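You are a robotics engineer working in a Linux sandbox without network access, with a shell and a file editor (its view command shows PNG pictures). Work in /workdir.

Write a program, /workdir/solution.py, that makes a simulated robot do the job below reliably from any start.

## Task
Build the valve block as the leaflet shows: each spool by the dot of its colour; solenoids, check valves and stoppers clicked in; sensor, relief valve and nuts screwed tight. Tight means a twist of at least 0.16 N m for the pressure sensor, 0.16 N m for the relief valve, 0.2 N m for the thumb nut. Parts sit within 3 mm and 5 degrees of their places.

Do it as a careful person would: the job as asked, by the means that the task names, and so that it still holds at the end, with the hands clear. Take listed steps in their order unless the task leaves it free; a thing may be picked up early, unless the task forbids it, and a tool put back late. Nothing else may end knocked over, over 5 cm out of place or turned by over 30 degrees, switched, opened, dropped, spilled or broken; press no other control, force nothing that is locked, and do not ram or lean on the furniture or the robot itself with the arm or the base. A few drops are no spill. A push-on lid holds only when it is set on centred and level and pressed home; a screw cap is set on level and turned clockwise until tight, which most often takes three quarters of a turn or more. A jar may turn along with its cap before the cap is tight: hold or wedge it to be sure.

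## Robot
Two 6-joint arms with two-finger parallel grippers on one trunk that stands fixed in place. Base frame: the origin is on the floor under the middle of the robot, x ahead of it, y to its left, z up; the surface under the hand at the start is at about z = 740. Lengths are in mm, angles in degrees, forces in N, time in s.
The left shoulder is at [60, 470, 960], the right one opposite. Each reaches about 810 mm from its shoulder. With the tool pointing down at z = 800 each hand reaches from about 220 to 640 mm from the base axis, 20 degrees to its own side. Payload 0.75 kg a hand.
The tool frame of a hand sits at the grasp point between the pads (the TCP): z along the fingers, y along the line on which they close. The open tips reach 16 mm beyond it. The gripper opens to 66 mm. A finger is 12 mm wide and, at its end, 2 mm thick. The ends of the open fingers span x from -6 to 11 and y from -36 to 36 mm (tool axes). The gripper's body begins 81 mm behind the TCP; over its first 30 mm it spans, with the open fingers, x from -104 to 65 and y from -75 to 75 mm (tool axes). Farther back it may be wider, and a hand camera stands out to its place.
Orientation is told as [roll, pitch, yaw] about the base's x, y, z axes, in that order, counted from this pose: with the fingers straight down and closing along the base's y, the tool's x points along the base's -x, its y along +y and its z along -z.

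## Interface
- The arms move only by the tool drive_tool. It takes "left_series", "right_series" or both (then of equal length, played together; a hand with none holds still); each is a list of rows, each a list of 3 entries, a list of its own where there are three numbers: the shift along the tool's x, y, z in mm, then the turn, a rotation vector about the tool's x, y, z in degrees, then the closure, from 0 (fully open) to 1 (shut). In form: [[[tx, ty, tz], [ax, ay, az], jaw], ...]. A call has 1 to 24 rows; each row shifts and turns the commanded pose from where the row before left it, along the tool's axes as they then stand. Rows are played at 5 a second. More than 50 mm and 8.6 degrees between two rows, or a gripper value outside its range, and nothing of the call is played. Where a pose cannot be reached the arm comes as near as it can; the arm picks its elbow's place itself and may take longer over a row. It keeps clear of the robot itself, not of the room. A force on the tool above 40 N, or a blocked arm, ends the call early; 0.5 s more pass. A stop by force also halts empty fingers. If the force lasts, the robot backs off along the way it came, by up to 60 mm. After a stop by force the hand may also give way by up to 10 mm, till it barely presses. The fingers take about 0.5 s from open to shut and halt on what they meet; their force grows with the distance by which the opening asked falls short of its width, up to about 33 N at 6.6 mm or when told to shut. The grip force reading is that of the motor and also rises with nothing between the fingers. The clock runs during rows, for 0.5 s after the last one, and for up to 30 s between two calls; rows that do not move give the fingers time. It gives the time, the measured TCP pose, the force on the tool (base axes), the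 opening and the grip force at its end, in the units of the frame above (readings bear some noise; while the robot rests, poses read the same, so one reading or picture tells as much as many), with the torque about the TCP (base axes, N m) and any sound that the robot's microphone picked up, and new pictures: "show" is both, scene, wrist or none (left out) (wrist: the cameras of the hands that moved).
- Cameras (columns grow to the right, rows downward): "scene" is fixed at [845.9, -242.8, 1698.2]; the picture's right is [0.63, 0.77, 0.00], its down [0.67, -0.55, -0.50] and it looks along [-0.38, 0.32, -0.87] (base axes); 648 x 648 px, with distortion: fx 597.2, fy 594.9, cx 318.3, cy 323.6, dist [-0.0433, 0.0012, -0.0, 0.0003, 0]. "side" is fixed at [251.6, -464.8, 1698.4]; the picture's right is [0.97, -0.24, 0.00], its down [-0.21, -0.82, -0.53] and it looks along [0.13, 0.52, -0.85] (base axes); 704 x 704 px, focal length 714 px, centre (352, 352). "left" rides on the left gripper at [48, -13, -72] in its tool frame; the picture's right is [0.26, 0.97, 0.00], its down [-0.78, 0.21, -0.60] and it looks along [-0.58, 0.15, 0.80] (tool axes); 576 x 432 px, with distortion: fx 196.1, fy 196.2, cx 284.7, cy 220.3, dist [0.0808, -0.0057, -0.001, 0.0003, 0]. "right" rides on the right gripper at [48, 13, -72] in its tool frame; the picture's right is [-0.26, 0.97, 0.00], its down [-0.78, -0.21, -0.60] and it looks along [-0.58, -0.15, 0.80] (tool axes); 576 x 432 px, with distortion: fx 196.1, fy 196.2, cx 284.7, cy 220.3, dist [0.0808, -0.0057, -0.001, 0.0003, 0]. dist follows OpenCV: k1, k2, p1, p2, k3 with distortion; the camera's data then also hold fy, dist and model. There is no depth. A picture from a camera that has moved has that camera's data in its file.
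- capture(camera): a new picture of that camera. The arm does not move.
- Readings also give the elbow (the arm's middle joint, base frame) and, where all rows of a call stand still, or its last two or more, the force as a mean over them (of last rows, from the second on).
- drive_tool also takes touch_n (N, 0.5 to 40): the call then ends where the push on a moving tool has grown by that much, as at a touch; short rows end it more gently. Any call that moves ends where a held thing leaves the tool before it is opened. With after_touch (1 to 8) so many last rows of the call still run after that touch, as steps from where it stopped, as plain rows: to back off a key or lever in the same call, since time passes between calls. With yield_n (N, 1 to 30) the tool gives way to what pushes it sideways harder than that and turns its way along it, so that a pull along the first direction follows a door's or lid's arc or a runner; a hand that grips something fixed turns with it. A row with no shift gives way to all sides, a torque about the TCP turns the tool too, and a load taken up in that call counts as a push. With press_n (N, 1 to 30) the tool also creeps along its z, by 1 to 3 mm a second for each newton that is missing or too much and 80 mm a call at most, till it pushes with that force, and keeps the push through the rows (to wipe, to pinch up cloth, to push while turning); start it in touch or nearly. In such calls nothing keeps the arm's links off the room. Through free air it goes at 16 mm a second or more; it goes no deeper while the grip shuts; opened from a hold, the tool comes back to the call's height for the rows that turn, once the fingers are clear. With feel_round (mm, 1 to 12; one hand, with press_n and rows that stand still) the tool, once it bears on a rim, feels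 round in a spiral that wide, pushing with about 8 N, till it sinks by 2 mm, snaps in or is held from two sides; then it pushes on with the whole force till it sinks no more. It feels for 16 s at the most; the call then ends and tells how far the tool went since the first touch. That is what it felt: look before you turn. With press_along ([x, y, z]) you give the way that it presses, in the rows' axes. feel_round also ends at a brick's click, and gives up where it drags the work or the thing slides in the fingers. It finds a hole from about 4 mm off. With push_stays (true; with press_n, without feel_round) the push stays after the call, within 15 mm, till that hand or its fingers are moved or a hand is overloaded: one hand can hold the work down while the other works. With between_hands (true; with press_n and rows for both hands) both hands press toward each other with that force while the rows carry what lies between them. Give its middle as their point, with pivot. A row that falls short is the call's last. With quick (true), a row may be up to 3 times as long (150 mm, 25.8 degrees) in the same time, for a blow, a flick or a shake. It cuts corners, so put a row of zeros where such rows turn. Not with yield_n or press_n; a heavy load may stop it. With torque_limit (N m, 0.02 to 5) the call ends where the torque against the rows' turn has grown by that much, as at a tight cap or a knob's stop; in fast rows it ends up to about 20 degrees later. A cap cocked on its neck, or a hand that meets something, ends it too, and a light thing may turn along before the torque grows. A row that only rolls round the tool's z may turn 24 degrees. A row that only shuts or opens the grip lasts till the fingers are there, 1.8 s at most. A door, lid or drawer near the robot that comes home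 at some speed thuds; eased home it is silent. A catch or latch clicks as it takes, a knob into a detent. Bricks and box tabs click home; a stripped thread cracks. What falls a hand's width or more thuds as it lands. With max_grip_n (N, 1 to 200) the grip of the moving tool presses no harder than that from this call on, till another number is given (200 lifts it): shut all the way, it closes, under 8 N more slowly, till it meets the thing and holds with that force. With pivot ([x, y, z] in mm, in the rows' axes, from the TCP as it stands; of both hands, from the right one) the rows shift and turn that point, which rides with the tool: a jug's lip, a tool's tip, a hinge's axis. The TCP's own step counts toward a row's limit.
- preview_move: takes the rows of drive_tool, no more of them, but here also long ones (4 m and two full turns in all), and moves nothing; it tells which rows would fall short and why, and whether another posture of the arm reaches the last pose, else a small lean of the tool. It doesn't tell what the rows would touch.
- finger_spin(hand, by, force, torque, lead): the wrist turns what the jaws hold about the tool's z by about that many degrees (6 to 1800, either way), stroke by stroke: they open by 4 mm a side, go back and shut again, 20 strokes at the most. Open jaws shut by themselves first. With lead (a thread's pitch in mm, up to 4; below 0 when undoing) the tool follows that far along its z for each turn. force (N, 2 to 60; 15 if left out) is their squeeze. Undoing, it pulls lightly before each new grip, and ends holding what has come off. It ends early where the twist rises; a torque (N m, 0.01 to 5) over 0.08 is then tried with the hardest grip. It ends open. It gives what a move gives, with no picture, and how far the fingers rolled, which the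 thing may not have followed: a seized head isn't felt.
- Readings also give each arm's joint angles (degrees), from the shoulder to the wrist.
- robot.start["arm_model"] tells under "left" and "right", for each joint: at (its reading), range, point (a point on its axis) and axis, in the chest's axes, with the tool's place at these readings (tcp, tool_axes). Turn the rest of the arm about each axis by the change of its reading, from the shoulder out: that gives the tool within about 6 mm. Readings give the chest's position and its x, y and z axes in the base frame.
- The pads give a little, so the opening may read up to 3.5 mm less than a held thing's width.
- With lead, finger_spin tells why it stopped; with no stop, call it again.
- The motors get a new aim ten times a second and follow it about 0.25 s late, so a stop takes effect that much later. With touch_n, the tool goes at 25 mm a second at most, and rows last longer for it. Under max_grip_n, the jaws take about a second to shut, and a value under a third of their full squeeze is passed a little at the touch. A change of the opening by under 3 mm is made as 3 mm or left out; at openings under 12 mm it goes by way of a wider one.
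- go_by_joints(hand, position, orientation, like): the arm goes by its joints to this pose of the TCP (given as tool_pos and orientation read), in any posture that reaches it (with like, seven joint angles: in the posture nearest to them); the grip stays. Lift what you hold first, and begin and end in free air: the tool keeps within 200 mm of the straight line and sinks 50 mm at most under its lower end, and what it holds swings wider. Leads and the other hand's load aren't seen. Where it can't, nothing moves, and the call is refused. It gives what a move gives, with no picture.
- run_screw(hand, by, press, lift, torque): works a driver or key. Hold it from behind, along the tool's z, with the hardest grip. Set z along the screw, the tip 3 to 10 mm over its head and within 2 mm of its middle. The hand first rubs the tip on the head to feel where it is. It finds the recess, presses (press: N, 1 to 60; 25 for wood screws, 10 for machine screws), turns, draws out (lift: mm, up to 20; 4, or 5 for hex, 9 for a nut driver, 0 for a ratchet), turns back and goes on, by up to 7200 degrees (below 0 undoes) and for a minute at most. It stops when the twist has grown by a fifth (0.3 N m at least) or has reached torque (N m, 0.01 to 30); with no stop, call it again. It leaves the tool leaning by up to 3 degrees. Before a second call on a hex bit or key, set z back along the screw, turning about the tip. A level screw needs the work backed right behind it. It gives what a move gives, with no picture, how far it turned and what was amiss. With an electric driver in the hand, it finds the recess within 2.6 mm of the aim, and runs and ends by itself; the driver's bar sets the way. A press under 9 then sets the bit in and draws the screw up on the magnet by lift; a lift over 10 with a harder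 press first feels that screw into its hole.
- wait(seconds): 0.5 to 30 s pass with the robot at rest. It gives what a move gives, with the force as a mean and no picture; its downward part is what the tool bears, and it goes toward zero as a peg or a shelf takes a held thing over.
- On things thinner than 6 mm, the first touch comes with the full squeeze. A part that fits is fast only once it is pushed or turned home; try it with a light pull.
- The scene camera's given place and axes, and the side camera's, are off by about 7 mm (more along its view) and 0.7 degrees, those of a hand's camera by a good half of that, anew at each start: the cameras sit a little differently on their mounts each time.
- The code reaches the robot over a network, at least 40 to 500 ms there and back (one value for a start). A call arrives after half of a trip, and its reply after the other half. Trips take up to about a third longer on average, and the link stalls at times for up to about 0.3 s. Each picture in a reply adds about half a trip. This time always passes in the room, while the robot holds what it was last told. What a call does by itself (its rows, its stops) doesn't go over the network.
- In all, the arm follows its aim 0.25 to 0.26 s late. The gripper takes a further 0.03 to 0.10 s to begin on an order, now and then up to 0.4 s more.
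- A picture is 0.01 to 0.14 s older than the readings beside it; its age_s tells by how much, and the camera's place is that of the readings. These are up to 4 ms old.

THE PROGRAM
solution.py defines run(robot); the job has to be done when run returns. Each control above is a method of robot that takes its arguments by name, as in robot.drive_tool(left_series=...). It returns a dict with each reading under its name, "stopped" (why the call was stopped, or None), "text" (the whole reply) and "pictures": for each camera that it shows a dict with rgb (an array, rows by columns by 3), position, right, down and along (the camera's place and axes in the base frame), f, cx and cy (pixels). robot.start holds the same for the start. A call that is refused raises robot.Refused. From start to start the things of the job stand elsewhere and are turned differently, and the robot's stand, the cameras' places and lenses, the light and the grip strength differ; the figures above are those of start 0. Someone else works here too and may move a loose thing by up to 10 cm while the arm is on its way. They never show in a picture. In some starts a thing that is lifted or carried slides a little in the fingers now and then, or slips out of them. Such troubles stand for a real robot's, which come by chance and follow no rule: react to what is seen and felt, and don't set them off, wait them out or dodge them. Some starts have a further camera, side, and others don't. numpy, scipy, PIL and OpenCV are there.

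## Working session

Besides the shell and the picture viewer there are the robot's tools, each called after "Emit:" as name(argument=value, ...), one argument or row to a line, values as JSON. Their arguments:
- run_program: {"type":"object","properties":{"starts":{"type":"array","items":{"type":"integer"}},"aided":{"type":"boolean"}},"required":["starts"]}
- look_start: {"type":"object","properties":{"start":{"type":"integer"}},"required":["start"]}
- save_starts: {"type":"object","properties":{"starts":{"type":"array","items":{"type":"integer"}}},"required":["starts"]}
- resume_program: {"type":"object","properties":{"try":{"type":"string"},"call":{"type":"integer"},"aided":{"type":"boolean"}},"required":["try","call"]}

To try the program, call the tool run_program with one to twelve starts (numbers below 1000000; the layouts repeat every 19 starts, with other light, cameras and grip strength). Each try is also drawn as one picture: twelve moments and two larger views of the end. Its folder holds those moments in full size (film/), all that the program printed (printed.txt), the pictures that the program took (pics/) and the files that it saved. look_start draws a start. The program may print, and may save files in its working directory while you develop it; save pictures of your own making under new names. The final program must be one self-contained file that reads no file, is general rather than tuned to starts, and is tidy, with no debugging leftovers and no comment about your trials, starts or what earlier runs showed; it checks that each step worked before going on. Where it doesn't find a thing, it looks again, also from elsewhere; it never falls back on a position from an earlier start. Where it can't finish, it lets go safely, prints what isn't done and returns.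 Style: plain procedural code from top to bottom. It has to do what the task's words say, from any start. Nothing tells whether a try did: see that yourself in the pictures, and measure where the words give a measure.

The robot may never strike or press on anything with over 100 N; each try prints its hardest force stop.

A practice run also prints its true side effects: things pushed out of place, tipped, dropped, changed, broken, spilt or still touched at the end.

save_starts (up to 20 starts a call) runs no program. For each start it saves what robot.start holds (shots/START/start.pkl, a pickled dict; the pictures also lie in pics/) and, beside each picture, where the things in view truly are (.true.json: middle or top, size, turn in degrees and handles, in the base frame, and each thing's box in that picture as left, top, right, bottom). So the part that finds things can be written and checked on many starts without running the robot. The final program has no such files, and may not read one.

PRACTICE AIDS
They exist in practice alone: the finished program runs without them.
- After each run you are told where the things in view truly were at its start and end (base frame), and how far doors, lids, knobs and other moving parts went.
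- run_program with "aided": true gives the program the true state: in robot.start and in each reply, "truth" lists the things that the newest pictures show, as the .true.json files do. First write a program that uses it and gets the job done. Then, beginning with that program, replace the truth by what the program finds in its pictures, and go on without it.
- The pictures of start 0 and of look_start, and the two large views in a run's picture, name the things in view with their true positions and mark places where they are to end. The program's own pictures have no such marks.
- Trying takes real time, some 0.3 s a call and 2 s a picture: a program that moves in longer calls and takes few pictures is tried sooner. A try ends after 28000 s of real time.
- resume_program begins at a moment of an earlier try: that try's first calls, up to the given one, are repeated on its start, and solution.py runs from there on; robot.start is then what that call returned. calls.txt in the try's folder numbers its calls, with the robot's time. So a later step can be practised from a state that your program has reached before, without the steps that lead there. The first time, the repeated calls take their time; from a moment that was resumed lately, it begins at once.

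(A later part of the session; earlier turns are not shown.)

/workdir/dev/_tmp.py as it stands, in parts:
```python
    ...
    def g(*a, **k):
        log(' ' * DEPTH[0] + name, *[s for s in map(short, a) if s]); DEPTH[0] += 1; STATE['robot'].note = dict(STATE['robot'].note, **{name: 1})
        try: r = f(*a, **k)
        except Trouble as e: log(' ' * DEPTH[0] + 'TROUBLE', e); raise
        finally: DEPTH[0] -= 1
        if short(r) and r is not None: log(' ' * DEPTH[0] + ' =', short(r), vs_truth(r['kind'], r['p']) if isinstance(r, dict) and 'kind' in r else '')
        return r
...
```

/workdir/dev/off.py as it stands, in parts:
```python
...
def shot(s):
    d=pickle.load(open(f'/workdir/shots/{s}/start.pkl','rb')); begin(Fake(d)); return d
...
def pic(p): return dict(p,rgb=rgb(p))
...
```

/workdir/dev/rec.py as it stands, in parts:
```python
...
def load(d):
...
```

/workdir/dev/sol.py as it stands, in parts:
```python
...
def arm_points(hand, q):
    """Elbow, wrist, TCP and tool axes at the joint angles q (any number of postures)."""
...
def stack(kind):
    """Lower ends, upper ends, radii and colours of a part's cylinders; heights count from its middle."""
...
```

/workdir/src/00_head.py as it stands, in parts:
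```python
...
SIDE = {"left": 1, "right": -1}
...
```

```bash
cd /workdir && cat runs/018_start0/log.txt | cut -c1-200
```

```text
[1|280] . l 0 [20.5 72.4 76.4] miss [ 1.8 -0.2  0.6] F [1. 0. 1.] Tz -0.00 w 37.8   true-mine [0.  0.  0.5] tilt 0 yaw 95
[2|280] . r 0 [-150.6 -660.6  218.7] miss [ 0.2 -0.1  0.2] F [ 0. -1. -0.] Tz 0.02 w 66.1   
[2|280] take_up <left solenoid [279. 328. 755.] b-53 cost 1/5 -> seat [471.  79. 820.]>
[3|282]  . l 0 [19.7 72.5 76.3] miss [-0.8  0.1 -0.1] F [-2.  0. -0.] Tz 0.01 w 37.8   true-mine [0.  0.  0.5] tilt 0 yaw 95
[4|286]  . l 13 [-154.3  300.1  -11.6] miss [ 2.1  0.9 -0.6] F [0. 1. 0.] Tz 0.01 w 65.8   
[5|290]  . l 15 [-155.7  227.9    6.2] miss [2.1 0.2 0.2] F [-1.  2.  1.] Tz 0.01 w 65.8   
[5|290]  measure <solenoid [279.3 328.4 754.7] [0.99 0.05 0.1 ] sh 0.48> [ ]
[5|290]   = <solenoid [279.8 327.6 753.3] [0.99 0.11 0.  ] sh 0.58> true-mine [-0.4  0.6  0.4] tilt 90 yaw 5
[5|290]  home_in left [291.5 328.9 771.2] [3. 0. 9.] 1.0
[6|291]   . l 2 [-155.5  237.5    4.9] miss [ 3.4 -0.4 -0.2] F [-1.  0.  1.] Tz -0.04 w 36.7   
[7|293]   . l 6 [-154.6  228.1  -20.6] miss [ 2.8 -1.2 -0.2] F [-2.  1.  1.] Tz 0.05 w 36.7   
[8|295]   . l 4 [-155.2  234.6   -4.7] miss [2.8 0.2 0.3] F [ 1. -1. -2.] Tz -0.01 w 36.7   
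[9|297]   . l 6 [-156.4  226.8  -26.5] miss [ 0.8 -0.9 -0.9] F [-1.  1.  1.] Tz 0.03 w 36.7   
[10|298]   . l 4 [-157.5  234.5   -4.7] miss [0.6 0.2 0.3] F [ 3. -1. -2.] Tz -0.03 w 36.7   
[11|300]   . l 6 [-157.3  227.7  -24.4] miss [-0.1  0.   1.2] F [-2.  2.  1.] Tz 0.05 w 36.7   
[11|300]  sink left [291.5 328.9 755.2] [-0.  0.  1.]
[12|302]   . l 5 [-157.   228.   -40.7] miss [0.2 0.3 0.9] F [-2.  1.  1.] Tz 0.04 w 36.7   
[13|303]   . l 1 [-157.3  228.2  -41.6] miss [0.1 0.4 0.8] F [-0.  0.  3.] Tz -0.02 w 36.7   
[13|303]   = -0.1 
[14|304]  . l 3 [-157.6  227.9  -41.9] miss [-0.2  0.2  0.6] F [-0.  0.  4.] Tz 0.01 w 26.6   
[15|306]  . l 6 [-158.2  227.8    2.8] miss [-0.6  0.  -0.3] F [ 2. -1. -3.] Tz -0.03 w 26.6   true-mine [0.5 0.5 1. ] tilt 90 yaw -76
[15|306]  = True 
[15|306] put_in <left solenoid [280. 328. 753.] b-53 cost 1/5 -> seat [471.  79. 820.]>
[16|311]  . l 20 [ 17.5 -20.9  64.8] miss [-3.1  1.8 -7. ] F [-3.  4. -1.] Tz -0.03 w 26.6   true-mine [-1.7  0.1 -1. ] tilt 1 yaw -150
[16|311]  home_in left [469.4  78.5 844.5] [33.7  0.  28. ] 0.6
[17|312]   . l 1 [ 23.5 -14.3  67.4] miss [ -3.    3.  -12.9] F [-0.  1. -2.] Tz 0.00 w 26.6   true-mine [-0.6 -0.5 -0.7] tilt 2 yaw -149
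[18|314]   . l 6 [ 21.4 -20.6  49.7] miss [-0.4  1.4 -3.5] F [ 2. -2.  0.] Tz 0.08 w 26.6   true-mine [-1.7 -0.1 -0.9] tilt 1 yaw -150
[19|316]   . l 4 [ 22.2 -16.9  59.1] miss [ -2.5   2.3 -10.4] F [ 1. -1. -3.] Tz 0.00 w 26.6   true-mine [-1.4  0.1 -0.3] tilt 1 yaw -149
[20|317]   . l 6 [ 20.2 -21.9  47.6] miss [-0.5  0.8 -0.1] F [ 2. -0.  0.] Tz 0.05 w 26.6   true-mine [-1.5  0.1 -0.9] tilt 2 yaw -150
[21|319]   . l 4 [ 23.  -18.8  66.9] miss [-1.7  0.4 -2.7] F [-0. -0. -3.] Tz 0.01 w 26.6   true-mine [-1.3  0.1 -1.1] tilt 1 yaw -149
[22|321]   . l 6 [ 20.4 -23.4  48. ] miss [-0.2 -0.7  0.2] F [ 0. -0. -1.] Tz -0.01 w 26.6   true-mine [-1.8 -0.4 -0.2] tilt 2 yaw -150
[23|322]  . l 1 [ 20.4 -23.2  47.8] miss [-0.3 -0.5  0. ] F [ 1. -0. -1.] Tz -0.01 w 26.6   true-mine [-1.7 -0.6 -1. ] tilt 2 yaw -150
[23|322]  lower left [469.4  78.5 840.5] -4.5 8
[24|323]   . l 2 [ 19.8 -22.4  43.2] miss [-0.9  0.3 -0.7] F [-1.  2. -0.] Tz -0.01 w 26.6   true-mine [-1.1 -0.4 -0.4] tilt 2 yaw -150
[25|324]   . l 2 [ 21.4 -23.1  40.8] miss [ 0.7 -0.3  1.6] F [-2.  2.  0.] Tz -0.12 w 26.6   true-mine [-1.8 -0.7 -1.1] tilt 2 yaw -150
[26|325]   . l 2 [ 21.1 -22.8  38.8] miss [ 0.6 -0.   1.7] F [-2.  1.  0.] Tz -0.14 w 26.6   true-mine [-1.6  0.1 -1.1] tilt 2 yaw -150
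[26|325]   = -4.9 
[26|325]  lower left [469.4  78.5 840.5] -13 32 5
[27|326]   . l 2 [ 21.1 -22.7  36.8] miss [0.5 0.  3. ] F [-2.  1.  1.] Tz -0.11 w 26.6   true-mine [-1.5 -0.  -1. ] tilt 2 yaw -150
[28|327]   . l 2 [ 21.4 -22.5  36.4] miss [1.  0.1 4.9] F [-3.  3.  4.] Tz -0.16 w 26.6   true-mine [-0.9 -0.2 -0.6] tilt 1 yaw -150
[29|328]   . l 2 [ 21.8 -22.6  36.5] miss [ 1.2 -0.   5.2] F [-2.  2.  7.] Tz -0.18 w 26.6   true-mine [-1.2 -0.1 -0.7] tilt 1 yaw -150
[30|330]   . l 2 [ 22.4 -22.5  36.4] miss [1.8 0.1 5. ] F [-3.  3. 14.] Tz -0.15 w 26.6   true-mine [-1.9 -0.3 -0.7] tilt 0 yaw -151
[31|331]   . l 2 [ 22.1 -22.3  35.2] miss [1.5 0.3 3.9] F [-4.  4. 19.] Tz 0.02 w 26.6  {'heard': 'snap'} true-mine [-1.6 -0.5 -0.5] tilt 0 yaw -151
[31|331]   = -8.6 
[31|331]  let_go left
[32|332]   . l 1 [ 21.9 -22.4  35.2] miss [-0.1 -0.  -0. ] F [-0. -1.  1.] Tz -0.02 w 26.6   true-mine [-1.5 -0.5 -0.5] tilt 0 yaw -151
[33|333]   . l 3 [ 21.9 -22.4  35.2] miss [-0.2 -0.  -0. ] F [ 1. -2. -0.] Tz 0.02 w 35.8   true-mine [-1.5 -0.5 -0.5] tilt 0 yaw -151
[34|335]   . l 8 [ 21.4 -22.3  82. ] miss [-0.7 -0.1  1.8] F [-1.  0. -2.] Tz 0.05 w 35.8   true-mine [0. 0. 0.] tilt 0 yaw -151
[34|335] take_up <left solenoid [677. 343. 756.] b-112 cost 3/21 -> table [364. 690. 754.]>
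[35|338]  . l 0 [ 21.6 -22.8  82.8] miss [-0.5 -0.5  2.6] F [-0. -0. -0.] Tz 0.02 w 35.8   true-mine [0. 0. 0.] tilt 0 yaw -151
[36|342]  . l 15 [195.4 229.6  30.5] miss [1.3 4.1 1.8] F [-4.  2.  2.] Tz -0.03 w 65.8   
[37|347]  . l 24 [236.6 250.7   5.5] miss [-1.9  2.8 -3.5] F [-3.  1.  1.] Tz 0.01 w 65.8   
[37|347]  measure <solenoid [677.4 343.3 755.6] [ 0.94 -0.33 -0.01] sh 0.44> [ ]
[37|347]   = <solenoid [676.9 343.4 755. ] [ 0.94 -0.33 -0.  ] sh 0.57> true-mine [ 0.4 -0.8 -1.2] tilt 90 yaw -20
[37|347]  home_in left [685.1 344.6 776.6] [3. 0. 9.] 1.0
[38|349]   . l 1 [241.1 259.   13.6] miss [-0.8  1.9 -2.5] F [ 3. -0. -2.] Tz 0.03 w 36.7   
[39|351]   . l 6 [236.6 245.9 -14.2] miss [-0.8  0.4 -0.1] F [ 1. -0.  1.] Tz 0.03 w 36.7   
[40|352]   . l 4 [239.3 254.3   2.7] miss [-1.   1.9 -1.3] F [ 0. -0. -1.] Tz -0.00 w 36.7   
[41|354]   . l 6 [237.1 241.9 -18.8] miss [ 0.8 -1.4  1.4] F [1. 0. 2.] Tz 0.05 w 36.7   
[42|356]   . l 4 [239.3 252.7   3. ] miss [-1.   0.2 -0.9] F [-0. -0. -1.] Tz -0.02 w 36.7   
[43|358]   . l 6 [236.9 244.3 -19.8] miss [0.5 1.  0.4] F [1. 0. 1.] Tz 0.04 w 36.7   
[43|358]  sink left [684.2 341.9 760.8] [0.1 0.2 1. ]
[44|359]   . l 5 [235.5 241.9 -33.4] miss [0.1 1.2 2.5] F [-4.  1.  6.] Tz 0.08 w 36.7   
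[45|360]   . l 1 [235.7 241.7 -33.1] miss [0.5 1.  5.5] F [-10.   3.   8.] Tz 0.06 w 36.4   
[46|361]   . l 1 [236.7 242.4 -33.6] miss [1.2 1.7 7.3] F [-11.   2.  10.] Tz 0.08 w 36.1   
[46|361]   = 2.3 
[47|363]  . l 3 [238.8 241.8 -34.3] miss [3.3 1.1 6.6] F [-4.  2.  7.] Tz 0.10 w 26.9   
[48|365]  . l 6 [238.8 250.2   6. ] miss [-2.6  1.  -4. ] F [-1. -0. -3.] Tz 0.01 w 26.9   true-mine [-0.3 -0.1 -0.7] tilt 91 yaw -97
[48|365]  = True 
[48|365] put_down <left solenoid [677. 343. 755.] b-112 cost 3/21 -> table [364. 690. 754.]>
[49|368]  . l 14 [-81.8 599.9  16.8] miss [3.2 3.  6. ] F [ 3.  0. -3.] Tz -0.03 w 26.9   true-mine [ 1.1 -0.5 -1.2] tilt 90 yaw 2
[50|370]  . l 4 [-83.1 598.8 -25.8] miss [1.9 1.9 1.4] F [1. 1. 0.] Tz 0.04 w 26.9   true-mine [ 1.4 -1.4 -0.7] tilt 91 yaw 4
[50|370]  lower left [363.7 698.2 762.5] -5 0 3.5
[51|371]   . l 2 [-84.3 599.  -28.6] miss [0.8 2.1 0.8] F [-2. -0.  0.] Tz -0.02 w 26.9   true-mine [ 1.7 -1.5 -0.9] tilt 90 yaw 3
[52|372]   . l 2 [-84.1 599.1 -30.3] miss [1.2 2.3 1.9] F [-0.  0.  0.] Tz -0.03 w 26.9   true-mine [ 1.4 -0.7 -1.2] tilt 90 yaw 3
[53|373]   . l 2 [-84. 599. -32.] miss [1.3 2.3 2. ] F [-1. -0.  0.] Tz -0.03 w 26.9   true-mine [ 1.4 -1.6 -0.5] tilt 90 yaw 3
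[54|374]   . l 2 [-84.5 598.8 -33.6] miss [0.5 1.8 1.9] F [-3. -1. -1.] Tz 0.00 w 26.9   true-mine [ 0.9 -1.4 -0.8] tilt 90 yaw 3
[55|375]   . l 2 [-83.6 599.7 -33.8] miss [1.5 2.9 3.4] F [-2. -2.  5.] Tz -0.03 w 26.9   true-mine [ 0.9 -1.4 -0.6] tilt 90 yaw 2
[55|375]   = 0.4 
[55|375]  let_go left
[56|376]   . l 1 [-83.  599.8 -33.6] miss [0.6 0.1 0.1] F [ 1.  0. -2.] Tz 0.00 w 26.9   true-mine [ 1.4 -1.4 -0.8] tilt 90 yaw 1
[57|378]   . l 3 [-83.  600.1 -32.9] miss [0.6 0.3 0.9] F [ 0.  0. -1.] Tz -0.03 w 35.8   true-mine [ 1.4 -1.7 -1.5] tilt 90 yaw 1
[58|379]   . l 6 [-80.5 600.4  17.8] miss [2.7 0.4 5.7] F [-1.  0. -2.] Tz 0.04 w 35.8   
[58|379] take_up <left solenoid [364. 690. 754.] b38 cost 3/8 -> seat [471. 123. 820.]>
[59|381]  . l 0 [-79.5 600.9  18.9] miss [3.7 0.9 6.8] F [ 1.  1. -2.] Tz -0.02 w 35.8   
[60|386]  . l 24 [-67.  576.7  24. ] miss [-4.9 17.9 -3.2] F [-3. -1.  0.] Tz -0.02 w 65.8   
[61|389]  . l 9 [-61.  558.9  27.6] miss [1.1 0.2 0.5] F [-2. -0.  1.] Tz 0.01 w 65.8   
[62|392]  . l 12 [-85.4 599.3   7.7] miss [-0.4  2.4 -0.4] F [-2. -2.  1.] Tz -0.06 w 65.8   
[62|392]  measure <solenoid [363.7 690.2 754. ] [0. 1. 0.]> [ ]
[62|392]   = <solenoid [366.5 691.9 756.5] [-0.04  1.    0.01] sh 0.49> true-mine [ 0.7 -0.2 -2.8] tilt 90 yaw 1
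[62|392]  home_in left [366.2 699.7 778.4] [3. 0. 9.] 1.0
[63|394]   . l 1 [-80.9 606.5  19.8] miss [1.  4.4 3.6] F [ 0.  3. -1.] Tz -0.03 w 36.7   
[64|395]   . l 6 [-82.4 601.2 -12.4] miss [-0.1  2.   0.1] F [-2. -2.  1.] Tz 0.05 w 36.7   
[65|397]   . l 4 [-80.5 603.9   7.4] miss [1.5 2.8 2.7] F [ 1.  2. -3.] Tz -0.04 w 36.7   
[66|399]   . l 6 [-82.7 597.5 -18.2] miss [-0.2 -1.   0.1] F [-2. -1.  2.] Tz 0.07 w 36.7   
[66|399]  sink left [366.2 699.7 762.4] [-0. -0.  1.]
[67|400]   . l 5 [-83.  596.9 -34.7] miss [-0.5 -1.6 -0.4] F [-2. -2.  1.] Tz 0.05 w 36.7   
[67|400]   = -0.4 
[68|402]  . l 3 [-82.7 597.2 -35.2] miss [-0.2 -1.2 -0.9] F [-2. -2.  1.] Tz 0.04 w 26.9   
[69|404]  . l 6 [-81.7 597.8   8.5] miss [ 0.8  0.6 -1.3] F [ 2.  2. -4.] Tz -0.03 w 26.9   true-mine [ 1.  -0.1 -3. ] tilt 90 yaw 0
[69|404]  = True 
[69|404] put_in <left solenoid [366. 692. 757.] b38 cost 3/8 -> seat [471. 123. 820.]>
[70|410]  . l 24 [ 40.5  47.1 152.4] miss [18.6 19.6 86.1] F [ 3. -2. -1.] Tz -0.03 w 26.9   true-mine [-0.5 -4.1 -0.5] tilt 14 yaw 94
[71|411]  . l 4 [20.1 26.6 64.5] miss [-1.8 -1.  -1.7] F [-0.  0.  0.] Tz 0.02 w 26.9   true-mine [-0.1 -4.  -1.3] tilt 1 yaw 101
[71|411]  home_in left [470.6 128.8 839. ] [-18.9   0.   33.7] 0.6
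[72|412]   . l 1 [26.  37.7 69.4] miss [-2.   2.4 -5.2] F [ 1.  0. -3.] Tz 0.01 w 26.9   true-mine [-0.2 -4.2 -1.1] tilt 1 yaw 102
[73|414]   . l 6 [22.9 30.7 45. ] miss [-0.1  2.  -2.7] F [0. 0. 0.] Tz -0.00 w 26.9   true-mine [-0.  -5.1 -0.7] tilt 1 yaw 101
[74|415]   . l 4 [22.  32.7 59.9] miss [-4.2  0.2 -4. ] F [ 0. -0. -2.] Tz 0.01 w 26.9   true-mine [-0.1 -4.2 -0.7] tilt 1 yaw 101
[75|417]   . l 6 [24.1 26.3 50.2] miss [ 2.3 -1.3  7.9] F [-1.  2.  8.] Tz 0.06 w 26.9   true-mine [-0.3 -4.6 -1. ] tilt 1 yaw 101
[76|419]   . l 4 [25.5 32.9 62.6] miss [-0.7  0.4 -1.4] F [-0.  0. -3.] Tz -0.04 w 26.9   true-mine [ 0.4 -4.4 -1.3] tilt 1 yaw 101
[77|421]   . l 6 [24.5 25.6 50. ] miss [ 2.7 -2.   7.7] F [-2.  2. 11.] Tz 0.12 w 26.9   true-mine [-0.7 -4.9 -0.8] tilt 2 yaw 101
[78|422]   . l 4 [26.3 32.7 63.5] miss [ 0.2  0.2 -0.4] F [ 1.  0. -3.] Tz -0.02 w 26.9   true-mine [ 0.5 -4.1 -1.2] tilt 3 yaw 102
[79|424]   . l 6 [21.4 29.5 38.1] miss [-0.5  1.9 -4.2] F [1. 2. 3.] Tz 0.02 w 26.9   true-mine [-0.5 -5.  -0.8] tilt 3 yaw 101
[80|426]   . l 4 [25.  33.1 62.4] miss [-1.2  0.6 -1.5] F [-1.  1. -3.] Tz -0.03 w 26.9   true-mine [ 0.8 -4.6 -3.1] tilt 3 yaw 102
[81|428]   . l 6 [21.8 29.6 40.1] miss [-0.1  2.1 -2.1] F [-0.  3.  4.] Tz 0.06 w 26.9   true-mine [ 0.1 -4.1 -2.9] tilt 3 yaw 102
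[82|429]   . l 4 [26.3 32.8 64.2] miss [0.1 0.3 0.3] F [ 1. -0. -3.] Tz -0.03 w 26.9   true-mine [ 0.5 -4.2 -2.9] tilt 3 yaw 102
[83|431]   . l 6 [21.6 29.3 40. ] miss [-0.3  1.7 -2.2] F [0. 4. 4.] Tz 0.03 w 26.9   true-mine [ 0.3 -4.8 -2.7] tilt 4 yaw 101
[84|432]  . l 1 [21.6 29.2 40.1] miss [-0.2  1.7 -2.2] F [-0.  4.  3.] Tz 0.03 w 26.9   true-mine [ 0.3 -4.7 -2.8] tilt 4 yaw 101
[84|432]  lower left [470.6 128.8 835. ] -4.5 8
[85|433]   . l 2 [22.8 29.5 39.3] miss [0.9 2.  3.2] F [-4.  6. 12.] Tz 0.06 w 26.9   true-mine [ 0.1 -3.9 -3. ] tilt 4 yaw 101
[86|434]   . l 2 [22.2 30.4 33.2] miss [ 0.2  2.9 -2.1] F [-1.  4.  8.] Tz 0.01 w 26.9   true-mine [-0.3 -4.9 -3. ] tilt 4 yaw 101
[86|434]   = -5.0 
[86|434]  lower left [470.6 128.8 835. ] -13 32 5
[87|436]   . l 2 [23.2 30.1 32.9] miss [1.3 2.5 4.7] F [-6.  9. 14.] Tz 0.08 w 26.9   true-mine [-0.3 -4.5 -2.7] tilt 4 yaw 101
[88|437]   . l 2 [23.4 30.1 32.9] miss [1.5 2.5 5. ] F [-9. 11. 18.] Tz 0.08 w 26.9   true-mine [-0.5 -4.5 -2.7] tilt 4 yaw 102
[89|438]   . l 2 [23.2 29.8 32.7] miss [1.3 2.2 4.7] F [-8. 11. 24.] Tz 0.09 w 26.9   true-mine [-0.3 -4.1 -2.4] tilt 5 yaw 101
[90|439]   . l 2 [23.2 29.9 32.9] miss [1.2 2.3 5.2] F [-8.  9. 26.] Tz 0.03 w 26.9   true-mine [-0.3 -4.2 -2.7] tilt 5 yaw 102
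[91|440]   . l 2 [23.2 30.  32.1] miss [1.3 2.4 4.2] F [-5.  8. 28.] Tz 0.05 w 26.9   true-mine [-0.3 -4.4 -1.9] tilt 4 yaw 102
[92|441]   . l 2 [22.4 31.1 27.1] miss [ 0.4  3.6 -0.1] F [-4.  6. 28.] Tz -0.08 w 27.4  {'heard': 'snap'} true-mine [-0.5 -3.5  2.1] tilt 0 yaw 102
[92|441]   = -11.1 
[92|441]  let_go left
[93|442]   . l 2 [22.2 31.  27.1] miss [-0.2 -0.1  0. ] F [-2.  2.  1.] Tz -0.16 w 26.9   true-mine [-0.3 -3.5  2.1] tilt 0 yaw 102
[94|444]   . l 3 [23.1 30.  27.9] miss [ 0.7 -1.1  0.8] F [ 2. -1.  0.] Tz 0.02 w 35.8   true-mine [-1.2 -2.4  1.3] tilt 0 yaw 102
[95|446]   . l 8 [22.8 28.7 75.2] miss [-0.4 -1.4  2.3] F [-0.  1. -2.] Tz -0.02 w 35.8   true-mine [0. 0. 0.] tilt 0 yaw 102
[95|446] take_up <left solenoid [602. 100. 756.] b105 cost 5/29 -> table [364. 606. 754.]>
[96|450]  . l 0 [22.8 28.8 76.8] miss [-0.4 -1.4  3.9] F [-0. -1. -0.] Tz 0.03 w 35.8   true-mine [0. 0. 0.] tilt 0 yaw 102
[97|453]  . l 12 [142.9  51.9  15.6] miss [ 3.1  2.1 -2.4] F [ 0. -0.  1.] Tz -0.01 w 65.8   
[98|456]  . l 9 [140.3  -8.8   5.5] miss [-4.9 -5.4 -1.7] F [ 6. -4. -1.] Tz 0.03 w 65.8   
[98|456]  measure <solenoid [602.3  99.7 755.6] [ 0.08 -0.99  0.06] sh 0.52> [ ]
[98|456]   = <solenoid [601.2  99.8 753.9] [ 0.12 -0.99 -0.  ] sh 0.57> true-mine [-0.5 -0.7 -0.2] tilt 90 yaw -82
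[98|456]  home_in left [598.   98.1 773.6] [3. 0. 9.] 1.0
[99|457]   . l 2 [157.4  12.    4.1] miss [-1.8  1.2 -6. ] F [-6.  4.  0.] Tz -0.03 w 37.0   
[100|459]   . l 6 [146.6  -2.9 -23.8] miss [-4.4 -2.  -6.1] F [-0. -0.  1.] Tz -0.01 w 37.0   
[101|461]   . l 4 [156.4   7.1  -3.6] miss [ 0.3  1.1 -2.6] F [ 0. -1. -1.] Tz -0.05 w 37.0   
[102|462]   . l 6 [147.7  -3.5 -26.7] miss [-1.6 -0.4 -3.5] F [-1.  0.  0.] Tz 0.03 w 37.0   
[103|464]   . l 4 [156.2   5.5  -0.6] miss [ 0.1 -0.6  0.4] F [-0.  1. -1.] Tz -0.01 w 37.0   
[104|466]   . l 6 [150.8  -4.3 -19.7] miss [ 1.6 -1.2  3.5] F [ 1. -1.  1.] Tz 0.02 w 37.0   
[105|467]   . l 4 [156.1   5.4  -0.5] miss [ 0.1 -0.6  0.5] F [ 1. -0. -2.] Tz -0.03 w 37.0   
[106|469]   . l 6 [150.5  -3.  -22. ] miss [1.3 0.1 1.2] F [ 1. -1.  0.] Tz -0.01 w 37.0   
[107|471]   . l 4 [158.1   5.2   3. ] miss [ 2.  -0.8  3.9] F [ 4. -3. -1.] Tz -0.01 w 37.0   
[108|473]   . l 6 [148.   -2.2 -25.1] miss [-1.2  0.9 -1.9] F [-2.  2.  1.] Tz -0.00 w 37.0   
[109|474]   . l 4 [157.7   5.9   4.1] miss [ 1.6 -0.2  5. ] F [-1.  1. -1.] Tz -0.01 w 37.0   
[110|476]   . l 6 [149.2  -2.7 -23.8] miss [-0.1  0.4 -0.6] F [-0.  1.  0.] Tz 0.04 w 37.0   
[110|476]  sink left [600.7  98.4 757.8] [-0.2 -0.   1. ]
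[111|478]   . l 5 [152.   -4.  -36.2] miss [-0.  -1.2  2.7] F [-7.  5.  4.] Tz 0.03 w 37.0   
[112|479]   . l 1 [152.6  -4.2 -36.4] miss [ 0.6 -1.4  5. ] F [-3.  3.  4.] Tz 0.02 w 37.0   
[113|480]   . l 1 [153.1  -4.4 -36.3] miss [ 1.1 -1.7  7.6] F [-2.  2.  6.] Tz -0.02 w 37.2   
[113|480]   = 2.6 
[114|481]  . l 3 [155.2  -5.7 -36.7] miss [ 3.2 -3.   7.3] F [ 2. -1.  6.] Tz 0.02 w 26.9   
[115|483]  . l 6 [147.4  -6.    5.6] miss [ 0.7  0.7 -1.9] F [ 6. -4. -3.] Tz -0.02 w 26.9   true-mine [-0.3 -0.2 -0.4] tilt 90 yaw -164
[115|483]  = True 
[115|483] put_down <left solenoid [601. 100. 754.] b105 cost 5/29 -> table [364. 606. 754.]>
[116|488]  . l 22 [-81.6 509.2  14.3] miss [4.9 1.5 5.7] F [ 2.  1. -3.] Tz 0.05 w 26.9   true-mine [ 0.8 -0.  -1. ] tilt 92 yaw -159
[117|490]  . l 4 [-83.8 509.5 -26.9] miss [2.8 1.8 2.5] F [-0.  1. -0.] Tz -0.01 w 26.9   true-mine [ 1.1 -0.3 -0.8] tilt 91 yaw -157
[117|490]  lower left [362.2 608.9 760.3] -5 0 3.5
[118|491]   . l 2 [-85.3 508.9 -28.4] miss [1.2 1.3 2. ] F [-1. -1. -1.] Tz 0.01 w 26.9   true-mine [ 0.6  0.2 -0.3] tilt 91 yaw -157
[119|492]   . l 2 [-85.  508.6 -29.9] miss [1.5 0.9 2. ] F [-0. -0. -1.] Tz -0.02 w 26.9   true-mine [ 0.4 -0.4 -0.8] tilt 91 yaw -157
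[120|493]   . l 2 [-84.8 508.7 -30.6] miss [1.7 1.  2.9] F [-1. -1.  0.] Tz -0.00 w 26.9   true-mine [ 1.2 -0.5 -1.1] tilt 91 yaw -157
[120|493]   = 5.9 
[120|493]  let_go left
[121|494]   . l 1 [-84.1 508.  -30. ] miss [ 0.7 -0.7  0.6] F [ 1. -0. -2.] Tz -0.02 w 26.9   true-mine [ 0.5  0.2 -0.7] tilt 92 yaw -159
[122|496]   . l 3 [-84.2 507.9 -29.4] miss [ 0.7 -0.8  1.1] F [-0. -1. -2.] Tz 0.01 w 35.8   true-mine [ 2.5 -4.7 -7.3] tilt 90 yaw -150
[123|497]   . l 6 [-81.3 507.5  21.2] miss [ 3.4 -0.3  5.6] F [-1. -1. -2.] Tz 0.06 w 35.8   
[123|497] take_up <left solenoid [364. 606. 754.] b38 cost 5/16 -> seat [471.  35. 820.]>
[124|499]  . l 0 [-81.2 507.5  22. ] miss [ 3.4 -0.3  6.4] F [ 0.  1. -1.] Tz -0.02 w 35.8   
[125|502]  . l 10 [-49.3 489.7  28.9] miss [ 0.7 -0.6  1.7] F [-3. -2. -0.] Tz 0.04 w 65.8   
[126|505]  . l 12 [-87.9 518.9  14.8] miss [2.2 5.1 4.9] F [ 2.  1. -1.] Tz 0.05 w 65.8   
[126|505]  measure <solenoid [363.7 606.2 754. ] [-0.5   0.87  0.  ]> [ ]
[126|505]   = <solenoid [375.2 605.1 755.5] [-0.52  0.86  0.01] sh 0.44> true-mine [-0.5 -0.3 -1.8] tilt 90 yaw 30
[126|505]  = False 
[126|505] take_up <left solenoid [375. 605. 756.] b38 cost 5/16 -> seat [471.  35. 820.]>
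[127|507]  . l 0 [-88.  519.5  14.6] miss [2.1 5.6 4.7] F [-0. -0. -2.] Tz 0.00 w 65.8   
[128|510]  . l 12 [-37.6 489.   30.6] miss [ 0.9 -0.2  2. ] F [-3. -2.  0.] Tz -0.05 w 65.8   
[129|514]  . l 12 [-75.6 517.6  17.2] miss [3.2 5.  5.7] F [ 2.  1. -1.] Tz 0.01 w 65.8   
[129|514]  measure <solenoid [375.2 605.1 755.5] [-0.52  0.86  0.01]> [ ]
[129|514]   = <solenoid [375.2 605.6 756. ] [-0.51  0.86  0.01] sh 0.45> true-mine [-0.5 -0.8 -2.2] tilt 90 yaw 30
[129|514]  home_in left [370.  614.2 779.7] [3. 0. 9.] 1.0
[130|515]   . l 1 [-80.6 521.2  19.7] miss [1.9 3.4 5. ] F [ 1.  1. -1.] Tz -0.03 w 35.0   
[131|517]   . l 6 [-77.9 516.9 -10.4] miss [1.3 2.9 1.2] F [-1. -1.  1.] Tz 0.03 w 35.0   
[132|519]   . l 4 [-78.6 519.9   8.7] miss [2.4 3.5 4.4] F [ 2.  2. -2.] Tz -0.02 w 35.0   
[133|521]   . l 6 [-79.1 512.6 -17.5] miss [-0.4 -0.4 -0.5] F [-2. -2.  0.] Tz 0.04 w 35.0   
[133|521]  sink left [370.  614.2 763.7] [0. 0. 1.]
[134|522]   . l 5 [-78.7 512.8 -33. ] miss [ 0.  -0.2 -0. ] F [-1. -2.  2.] Tz 0.03 w 35.0   
[134|522]   = -0.0 
[135|524]  . l 3 [-78.3 512.8 -34.5] miss [ 0.4 -0.3 -1.5] F [-2. -2.  2.] Tz 0.06 w 26.9   
[136|526]  . l 6 [-77.8 512.1  10.5] miss [ 0.5 -0.6 -0. ] F [-0.  1. -3.] Tz -0.04 w 26.9   true-mine [ 0.6  0.9 -0.7] tilt 90 yaw 29
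[136|526]  = True 
[136|526] put_in <left solenoid [375. 606. 756.] b38 cost 5/16 -> seat [471.  35. 820.]>
[137|532]  . l 24 [ 42.3   5.7 288.7] miss [ 19.9  63.9 218.7] F [-3.  1. -2.] Tz -0.02 w 26.9   true-mine [0.5 1.8 0.2] tilt 31 yaw 87
[138|534]  . l 8 [ 18.5 -58.6  64.5] miss [-3.9 -0.4 -5.5] F [-2.  2. -2.] Tz -0.01 w 26.9   true-mine [0.  1.3 0.6] tilt 1 yaw 99
[138|534]  home_in left [471.1  43.  842.7] [-19.6   0.   37.9] 0.6
[139|535]   . l 1 [ 27.6 -46.9  69.9] miss [-2.4  3.4 -8.3] F [-0.  0. -2.] Tz 0.00 w 26.9   true-mine [-0.2  1.6  0.2] tilt 1 yaw 101
[140|537]   . l 6 [ 23.1 -56.4  53.2] miss [-0.6  0.7  1.8] F [-0.  1.  7.] Tz 0.07 w 26.9   true-mine [-0.8  1.2 -0.2] tilt 0 yaw 100
[141|538]   . l 4 [ 23.6 -50.8  57.3] miss [ -4.    2.4 -10.2] F [-0.  1. -3.] Tz -0.01 w 26.9   true-mine [-0.1  1.4  0.8] tilt 1 yaw 100
[142|540]   . l 6 [ 25.8 -57.   52.6] miss [3.4 1.3 6.6] F [-2.  5. 12.] Tz 0.09 w 26.9   true-mine [-0.5  0.8  0.3] tilt 1 yaw 100
[143|542]   . l 4 [ 27.  -52.8  64.9] miss [-0.5  0.4 -2.6] F [ 0. -0. -2.] Tz -0.02 w 26.9   true-mine [0.2 1.6 1.1] tilt 1 yaw 100
[144|544]   . l 6 [ 25.7 -57.8  52.6] miss [3.3 0.5 6.6] F [-4.  6. 15.] Tz 0.09 w 26.9   true-mine [-0.4  1.6  0.3] tilt 1 yaw 100
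[145|545]   . l 4 [ 26.7 -53.2  65.5] miss [-0.9 -0.  -2. ] F [-0. -0. -3.] Tz -0.02 w 26.6   true-mine [-0.4  0.9  0.6] tilt 2 yaw 100
[146|547]   . l 7 [ 21.7 -59.6  42.3] miss [-0.7 -1.4 -3.7] F [ 0.  1. 13.] Tz 0.28 w 26.6   true-mine [-0.3  1.3  0.8] tilt 1 yaw 99
[147|549]   . l 4 [ 26.6 -53.4  66.7] miss [-1.  -0.3 -0.8] F [ 1. -0. -4.] Tz -0.02 w 26.6   true-mine [-0.2  1.2  0.3] tilt 1 yaw 100
[148|551]   . l 7 [ 21.6 -58.7  44.2] miss [-0.8 -0.4 -1.8] F [ 1. -0. 10.] Tz 0.17 w 26.6   true-mine [-0.2  1.4  0.8] tilt 1 yaw 99
[149|553]   . l 4 [ 27.  -52.3  66.1] miss [-0.6  0.9 -1.4] F [ 0. -0. -4.] Tz -0.05 w 26.6   true-mine [0.3 1.1 0.9] tilt 1 yaw 100
[150|554]   . l 6 [ 21.5 -59.5  44.1] miss [-0.9 -1.3 -1.9] F [ 1. -0. 10.] Tz 0.19 w 26.9   true-mine [-0.1  1.3  0.9] tilt 1 yaw 100
[151|556]  . l 1 [ 21.3 -59.3  43.7] miss [-1.1 -1.  -2.3] F [ 1. -0. 11.] Tz 0.15 w 26.9   true-mine [0.1 1.  1.4] tilt 1 yaw 99
[151|556]  lower left [471.1  43.  838.7] -4.5 8
[152|557]   . l 2 [ 21.3 -59.3  43.7] miss [-1.1 -1.1  4. ] F [-3.  1. 15.] Tz 0.40 w 26.9   true-mine [0.1 1.  1.4] tilt 1 yaw 99
[153|558]   . l 2 [ 21.8 -59.5  43.9] miss [-0.6 -1.3  4.3] F [-5.  2. 20.] Tz 0.46 w 26.9   true-mine [-0.4  1.3  0.1] tilt 1 yaw 99
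[154|559]   . l 2 [ 21.7 -59.5  43.5] miss [-0.7 -1.3  3.7] F [-4.  1. 24.] Tz 0.56 w 26.9   true-mine [-0.3  1.3  0.5] tilt 1 yaw 99
[154|559]   = 1.5 
[154|559]  feel_for_hole left [471.1  43.  838.7] 10
[155|560]   . l 1 [ 21.6 -59.9  43.3] miss [-0.1 -0.4 -0.2] F [-1. -1.  0.] Tz 0.07 w 26.6   true-mine [-0.3  1.7  0.7] tilt 0 yaw 99
[156|574]   . l 3 [ 22.8 -61.7  34.1] miss [ 1.1 -2.1 -9.4] F [-2.  2.  2.] Tz -0.00 w 26.9 stopped in row 3 (left hand): it sank and bears again, or is held from two sides; the comm {'the left tool w
[157|575]   . l 0 [ 22.9 -61.6  34.1] miss [0.1 0.1 0. ] F [0. 0. 2.] Tz -0.00 w 26.9   true-mine [0.4 1.9 1.3] tilt 4 yaw 102
[157|575]   = [471.6  39.6 838.7] 
[157|575]  lower left [471.6  39.6 838.7] -13 32 5
[158|576]   . l 2 [ 22.6 -64.3  41.2] miss [-0.3 -2.7 12.1] F [-8.  3. 27.] Tz 0.95 w 26.9   true-mine [-0.3  1.1  0.8] tilt 7 yaw 100
[159|577]   . l 2 [ 22.6 -64.6  41.3] miss [-0.6 -2.8  4.8] F [-10.   6.  22.] Tz 0.92 w 26.9   true-mine [-0.2  1.4  0.7] tilt 7 yaw 100
[160|578]   . l 2 [ 22.2 -64.5  41.3] miss [-0.9 -2.7  4.6] F [-4.  0. 26.] Tz 0.92 w 26.9   true-mine [-0.8  1.3  0.7] tilt 8 yaw 100
[161|579]   . l 2 [ 22.2 -64.4  41. ] miss [-0.9 -2.6  4.4] F [-4.  0. 30.] Tz 0.87 w 26.9   true-mine [-0.8  1.1  1. ] tilt 8 yaw 100
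[162|580]   . l 2 [ 21.7 -64.2  40.9] miss [-1.2 -2.6  4.8] F [-3. -2. 37.] Tz 0.90 w 26.9   true-mine [-0.4  1.   0.2] tilt 8 yaw 99
[163|582]   . l 2 [ 21.4 -64.3  40.6] miss [-1.5 -2.7  4.8] F [-0. -0.  1.] Tz 0.11 w 26.9 stopped in row 2 (left hand): the force on the tool passed its limit at 42 N (the readings {'stops so far': '
[163|582]   = -1.4 
[163|582]  let_go left
[164|583]   . l 1 [ 21.2 -64.3  40.8] miss [-0.2 -0.   0.2] F [ 0.  0. -3.] Tz -0.03 w 26.9  {'stops so far': '1, the hardest at 42 N'} true-mine [0.2 2.  0.3] tilt 8 yaw 99
[165|584]   . l 3 [ 22.3 -65.7  43.7] miss [ 0.8 -1.4  3. ] F [ 2. -1. -2.] Tz 0.06 w 35.8  {'stops so far': '1, the hardest at 42 N'} true-mine [ 0.   2.5 -6.7] tilt 12 yaw 101
[166|587]   . l 8 [ 23.1 -67.9 105.8] miss [ 1.4 -2.5 17.1] F [-0.  0. -2.] Tz -0.02 w 35.8  {'stops so far': '1, the hardest at 42 N'} true-mine [ 0. -5.  4.] tilt 12 yaw 101
[166|587] take_up <left strap [324. 100. 759.] b90 cost 0/0 -> seat [471. 101. 841.]>
[167|588]  . l 0 [ 24.  -67.8 106. ] miss [ 2.3 -2.4 17.3] F [ 2. -1.  1.] Tz -0.03 w 35.8  {'stops so far': '1, the hardest at 42 N'} true-mine [ 0. -5.  4.] tilt 12 yaw 101
[168|593]  . l 24 [-86.2 -53.1  32.9] miss [ 19.2 -19.9   0.5] F [-2.  4.  0.] Tz -0.01 w 65.8  {'stops so far': '1, the hardest at 42 N'} 
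[169|596]  . l 9 [-108.2  -34.1   25.7] miss [-2.8 -1.  -6.6] F [-4.  4.  1.] Tz 0.03 w 65.8  {'stops so far': '1, the hardest at 42 N'} 
[170|599]  . l 12 [-126.6   -6.2   19.3] miss [-1.6 -1.6  3.1] F [ 3. -2. -2.] Tz -0.04 w 65.8  {'stops so far': '1, the hardest at 42 N'} 
[170|599]  measure <strap [323.7 100.2 759. ] [-0.01  1.    0.  ] sh 0.75> [ ]
[170|599]   = <strap [324.3  99.6 759.4] [-0.01  1.    0.  ] sh 0.75> true-mine [-0.6  0.9 -1.6] tilt 0 yaw -90
[170|599]  home_in left [324.4  96.1 784.4] [3. 0. 9.] 1.0
[171|601]   . l 1 [-110.3    0.6   25.4] miss [ 2.  -0.8  3.9] F [ 0. -1. -2.] Tz 0.03 w 38.9  {'stops so far': '1, the hardest at 42 N'} 
[172|603]   . l 7 [-126.9   -2.6  -14.6] miss [-4.6  1.7 -7.8] F [ 0. -0.  1.] Tz -0.02 w 38.9  {'stops so far': '1, the hardest at 42 N'} 
[173|604]   . l 4 [-114.3   -3.6   16.7] miss [ 1.9 -2.5  6.5] F [-1. -0. -1.] Tz 0.04 w 38.9  {'stops so far': '1, the hardest at 42 N'} 
[174|606]   . l 6 [-124.3   -5.2  -11.4] miss [ 0.1 -0.   1. ] F [ 1. -0.  0.] Tz -0.05 w 38.9  {'stops so far': '1, the hardest at 42 N'} 
[174|606]  sink left [324.4  96.1 768.4] [-0. -0.  1.]
[175|608]   . l 5 [-123.9   -5.4  -27.8] miss [ 0.5 -0.3  0.6] F [1. 0. 1.] Tz -0.01 w 38.9  {'stops so far': '1, the hardest at 42 N'} 
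[175|608]   = 0.6 
[176|610]  . l 3 [-124.    -5.2  -28.3] miss [ 0.4 -0.1  0.1] F [ 0. -0.  5.] Tz 0.08 w 29.4  {'stops so far': '1, the hardest at 42 N'} 
[177|612]  . l 6 [-124.8   -5.1   16. ] miss [-0.9 -0.1 -0.7] F [ 0.  1. -3.] Tz 0.00 w 29.4  {'stops so far': '1, the hardest at 42 N'} true-mine [-0.2  1.6 -1.4] tilt 0 yaw -90
[177|612]  = True 
[177|612] put_in <left strap [324. 100. 759.] b90 cost 0/0 -> seat [471. 101. 841.]>
[178|614]  . l 7 [ 24.1   1.2 100.6] miss [ 2.1  4.8 -3. ] F [-3.  2. -2.] Tz 0.03 w 29.4  {'stops so far': '1, the hardest at 42 N'} true-mine [-0.1  1.2 -2.1] tilt 0 yaw -90
[178|614]  home_in left [470.8  97.6 876.3] [ 3.8 -0.   9.6] 0.6
[179|615]   . l 1 [ 33.   11.6 107.8] miss [ 0.5  2.6 -4.2] F [ 1. -1. -2.] Tz 0.03 w 29.4  {'stops so far': '1, the hardest at 42 N'} true-mine [ 0.7  0.6 -1.3] tilt 2 yaw -91
[180|617]   . l 6 [23.2 -1.4 80.9] miss [-0.8  0.3 -4. ] F [ 1. -1. -1.] Tz -0.02 w 29.4  {'stops so far': '1, the hardest at 42 N'} true-mine [-0.2  0.7 -1.4] tilt 0 yaw -90
[181|618]   . l 4 [28.4  5.9 98.5] miss [-0.9  1.4 -2.7] F [-0.  0. -3.] Tz 0.03 w 29.4  {'stops so far': '1, the hardest at 42 N'} true-mine [ 0.5  0.3 -2. ] tilt 1 yaw -91
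[182|620]   . l 6 [22.4 -3.5 81. ] miss [0.4 0.1 1.4] F [ 0.  0. -0.] Tz -0.03 w 29.4  {'stops so far': '1, the hardest at 42 N'} true-mine [ 0.6  0.9 -1.4] tilt 0 yaw -90
[183|622]   . l 4 [28.8  5.2 98.6] miss [-0.5  0.7 -2.5] F [-0. -0. -3.] Tz 0.06 w 29.4  {'stops so far': '1, the hardest at 42 N'} true-mine [-0.   1.  -1.1] tilt 1 yaw -91
[184|624]   . l 6 [21.9 -4.5 80.3] miss [-0.1 -0.8  0.7] F [ 0.  0. -0.] Tz -0.02 w 29.4  {'stops so far': '1, the hardest at 42 N'} true-mine [ 0.1  0.9 -1.7] tilt 0 yaw -90
[185|625]   . l 4 [28.9  4.3 99.9] miss [-0.4 -0.2 -1.2] F [-0. -0. -3.] Tz 0.02 w 29.4  {'stops so far': '1, the hardest at 42 N'} true-mine [-0.1  1.  -2.4] tilt 1 yaw -91
[186|627]   . l 6 [22.  -3.8 79.6] miss [-0.  -0.2  0. ] F [ 0. -1. -0.] Tz -0.01 w 29.4  {'stops so far': '1, the hardest at 42 N'} true-mine [-0.   1.2 -2. ] tilt 0 yaw -90
[187|628]  . l 1 [21.9 -3.8 79. ] miss [-0.1 -0.1 -0.6] F [ 1. -1. -1.] Tz 0.01 w 29.4  {'stops so far': '1, the hardest at 42 N'} true-mine [ 0.1  1.1 -1.4] tilt 0 yaw -90
[187|628]  lower left [470.8  97.6 810.3] 57.5 8
[188|629]   . l 2 [22.2 -4.1 75.5] miss [ 0.2 -0.5  0.5] F [ 0. -1.  0.] Tz 0.02 w 29.4  {'stops so far': '1, the hardest at 42 N'} true-mine [-0.2  0.5 -1.9] tilt 0 yaw -90
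[189|630]   . l 2 [21.8 -3.6 71.5] miss [-0.3  0.  -0. ] F [-2.  2.  1.] Tz 0.02 w 29.7  {'stops so far': '1, the hardest at 42 N'} true-mine [ 0.3  1.  -1.9] tilt 3 yaw -90
[190|631]   . l 2 [22.3 -4.1 71.2] miss [ 0.3 -0.4  2.1] F [0. 1. 2.] Tz 0.01 w 29.4  {'stops so far': '1, the hardest at 42 N'} true-mine [-0.3  0.5 -1.6] tilt 3 yaw -90
[191|633]   . l 2 [21.7 -3.5 67.3] miss [-0.4  0.1 -1.8] F [ 1. -2.  1.] Tz 0.01 w 29.7  {'stops so far': '1, the hardest at 42 N'} true-mine [ 0.4  0.9 -1.7] tilt 6 yaw -90
[191|633]   = 53.7 
[191|633]  lower left [470.8  97.6 810.3] 42 8 7
[192|634]   . l 2 [22.7 -3.6 66.6] miss [0.7 0.1 6.3] F [-1.  3.  5.] Tz 0.12 w 29.7  {'stops so far': '1, the hardest at 42 N'} true-mine [-0.8  1.  -2. ] tilt 6 yaw -90
[193|635]   . l 2 [22.9 -3.4 65.9] miss [0.9 0.3 6.2] F [-0.  1. 14.] Tz 0.20 w 29.4  {'stops so far': '1, the hardest at 42 N'} true-mine [ 0.   0.8 -1.2] tilt 6 yaw -90
[194|636]   . l 2 [22.8 -3.2 65.2] miss [0.8 0.4 6.3] F [-4.  4. 17.] Tz 0.17 w 29.4  {'stops so far': '1, the hardest at 42 N'} true-mine [-0.8  0.6 -1.5] tilt 6 yaw -90
[194|636]   = 51.6 
[194|636]  let_go left
[195|637]   . l 1 [22.2 -3.6 66.3] miss [-0.6 -0.4  1.1] F [-3.  1. -2.] Tz 0.01 w 29.4  {'stops so far': '1, the hardest at 42 N'} true-mine [-0.2  1.  -1.7] tilt 6 yaw -90
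[196|638]   . l 3 [23.7 -4.3 66.5] miss [ 0.9 -1.1  1.3] F [ 1. -1. -1.] Tz -0.02 w 37.5  {'stops so far': '1, the hardest at 42 N'} true-mine [ -1.8   0.7 -12.8] tilt 0 yaw -90
[197|641]   . l 8 [ 24.5  -3.3 113. ] miss [1.3 1.  1.6] F [-1. -0. -1.] Tz -0.01 w 37.5  {'stops so far': '1, the hardest at 42 N'} true-mine [0. 0. 0.] tilt 0 yaw -90
```

```bash
cd /workdir && cat > t33.py <<'E'
import sys; sys.path.insert(0,'dev')
from off import *
L=load('runs/018_start0'); dt=np.array([e['dt'] for e in L]); pic=np.array([len(e['rep']['pictures']) for e in L]); T=np.diff([e['rep']['time'] for e in L],prepend=L[0]['rep']['time'])
print('wall',dt.sum(),'pics',pic.sum(),np.linalg.lstsq(np.c_[np.ones(len(L)),pic,T][1:],dt[1:],rcond=None)[0])
shot(0)
def grav(h,q):
    e,w,p,ax=arm_points(h,q[:,None]+np.vstack([np.zeros(6),np.eye(6)*.01]))
    z=np.stack([e[...,2],w[...,2],ax[...,2,2]*100,ax[...,2,0]*100,ax[...,2,1]*100*SIDE[h]],-1)
    return (z[:,1:]-z[:,:1])/np.radians(.01)/1000
R=[]
for s in range(12):
    D=pickle.load(open(f'runs/006_start{s}/lags.pkl','rb'))
    for h,b,o,r,rest,st in D:
        if not st: R.append((s,h,o,r,np.sign(o-b)*(np.abs(o-b)>4),rest,grav(h,r[None])[0]))
S=np.array([r[0] for r in R]); H=np.array([SIDE[r[1]] for r in R]); O,Q,W,G=(np.array([r[k] for r in R]) for k in (2,3,4,6)); rest=np.array([r[5] for r in R])
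for j in range(6):
    ok=(W[:,j]!=0)&(rest>0); y=(Q-O)[ok,j]; w=W[ok,j]; g=G[ok,j]
    for nm,X in (('const',np.c_[w*0+1,w]),('grav',np.c_[w*0+1,w,g]),('grav*w',np.c_[w*0+1,w,g,w*(g@[1,2,1,0,0])])):
        c=np.linalg.lstsq(X,y,rcond=1e-4)[0]; print(j,nm,ok.sum(),'rms %.2f mad %.2f'%((y-X@c).std(),np.median(np.abs(y-X@c))),c)
E
python3 t33.py
```

```text
wall 237.87044978141785 pics 30 [-0.19  0.07  0.75]
0 const 258 rms 0.22 mad 0.14 [ 0.04 -0.13]
0 grav 258 rms 0.22 mad 0.14 [ 0.04 -0.13  0.    0.    0.    0.    0.  ]
0 grav*w 258 rms 0.22 mad 0.14 [ 0.04 -0.13  0.    0.    0.    0.    0.    0.  ]
1 const 256 rms 0.43 mad 0.24 [ 0.92 -0.5 ]
1 grav 256 rms 0.35 mad 0.16 [ 0.41 -0.65 -3.22  0.03 -0.66  0.55  0.01]
1 grav*w 256 rms 0.32 mad 0.13 [ 0.15 -0.11 -1.46 -1.39 -1.78  0.36 -0.3   0.52]
2 const 252 rms 0.64 mad 0.22 [ 0.59 -0.46]
2 grav 252 rms 0.63 mad 0.24 [-0.63 -0.4   0.   -4.62 -0.24 -0.69  0.51]
2 grav*w 252 rms 0.63 mad 0.24 [-0.64 -0.24 -0.   -4.64 -0.06 -0.73  0.54  0.29]
3 const 217 rms 0.29 mad 0.16 [-0.02 -0.22]
3 grav 217 rms 0.25 mad 0.12 [-0.01 -0.09 -0.   -0.   -6.26  0.87 -0.17]
3 grav*w 217 rms 0.25 mad 0.12 [-0.02 -0.09 -0.   -0.   -6.2   0.87 -0.23  0.42]
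4 const 219 rms 0.33 mad 0.21 [ 0.01 -0.14]
4 grav 219 rms 0.32 mad 0.20 [-0.05 -0.1  -0.    0.   -3.41  0.84 -0.1 ]
4 grav*w 219 rms 0.32 mad 0.20 [-0.04 -0.11  0.   -0.   -3.35  0.93 -0.06 -1.12]
5 const 261 rms 0.33 mad 0.19 [ 0.   -0.26]
5 grav 261 rms 0.33 mad 0.19 [-0.01 -0.23 -0.    0.    0.   14.09  0.39]
5 grav*w 261 rms 0.33 mad 0.19 [-0.01 -0.23 -0.    0.    0.   14.09  0.39  0.  ]
```

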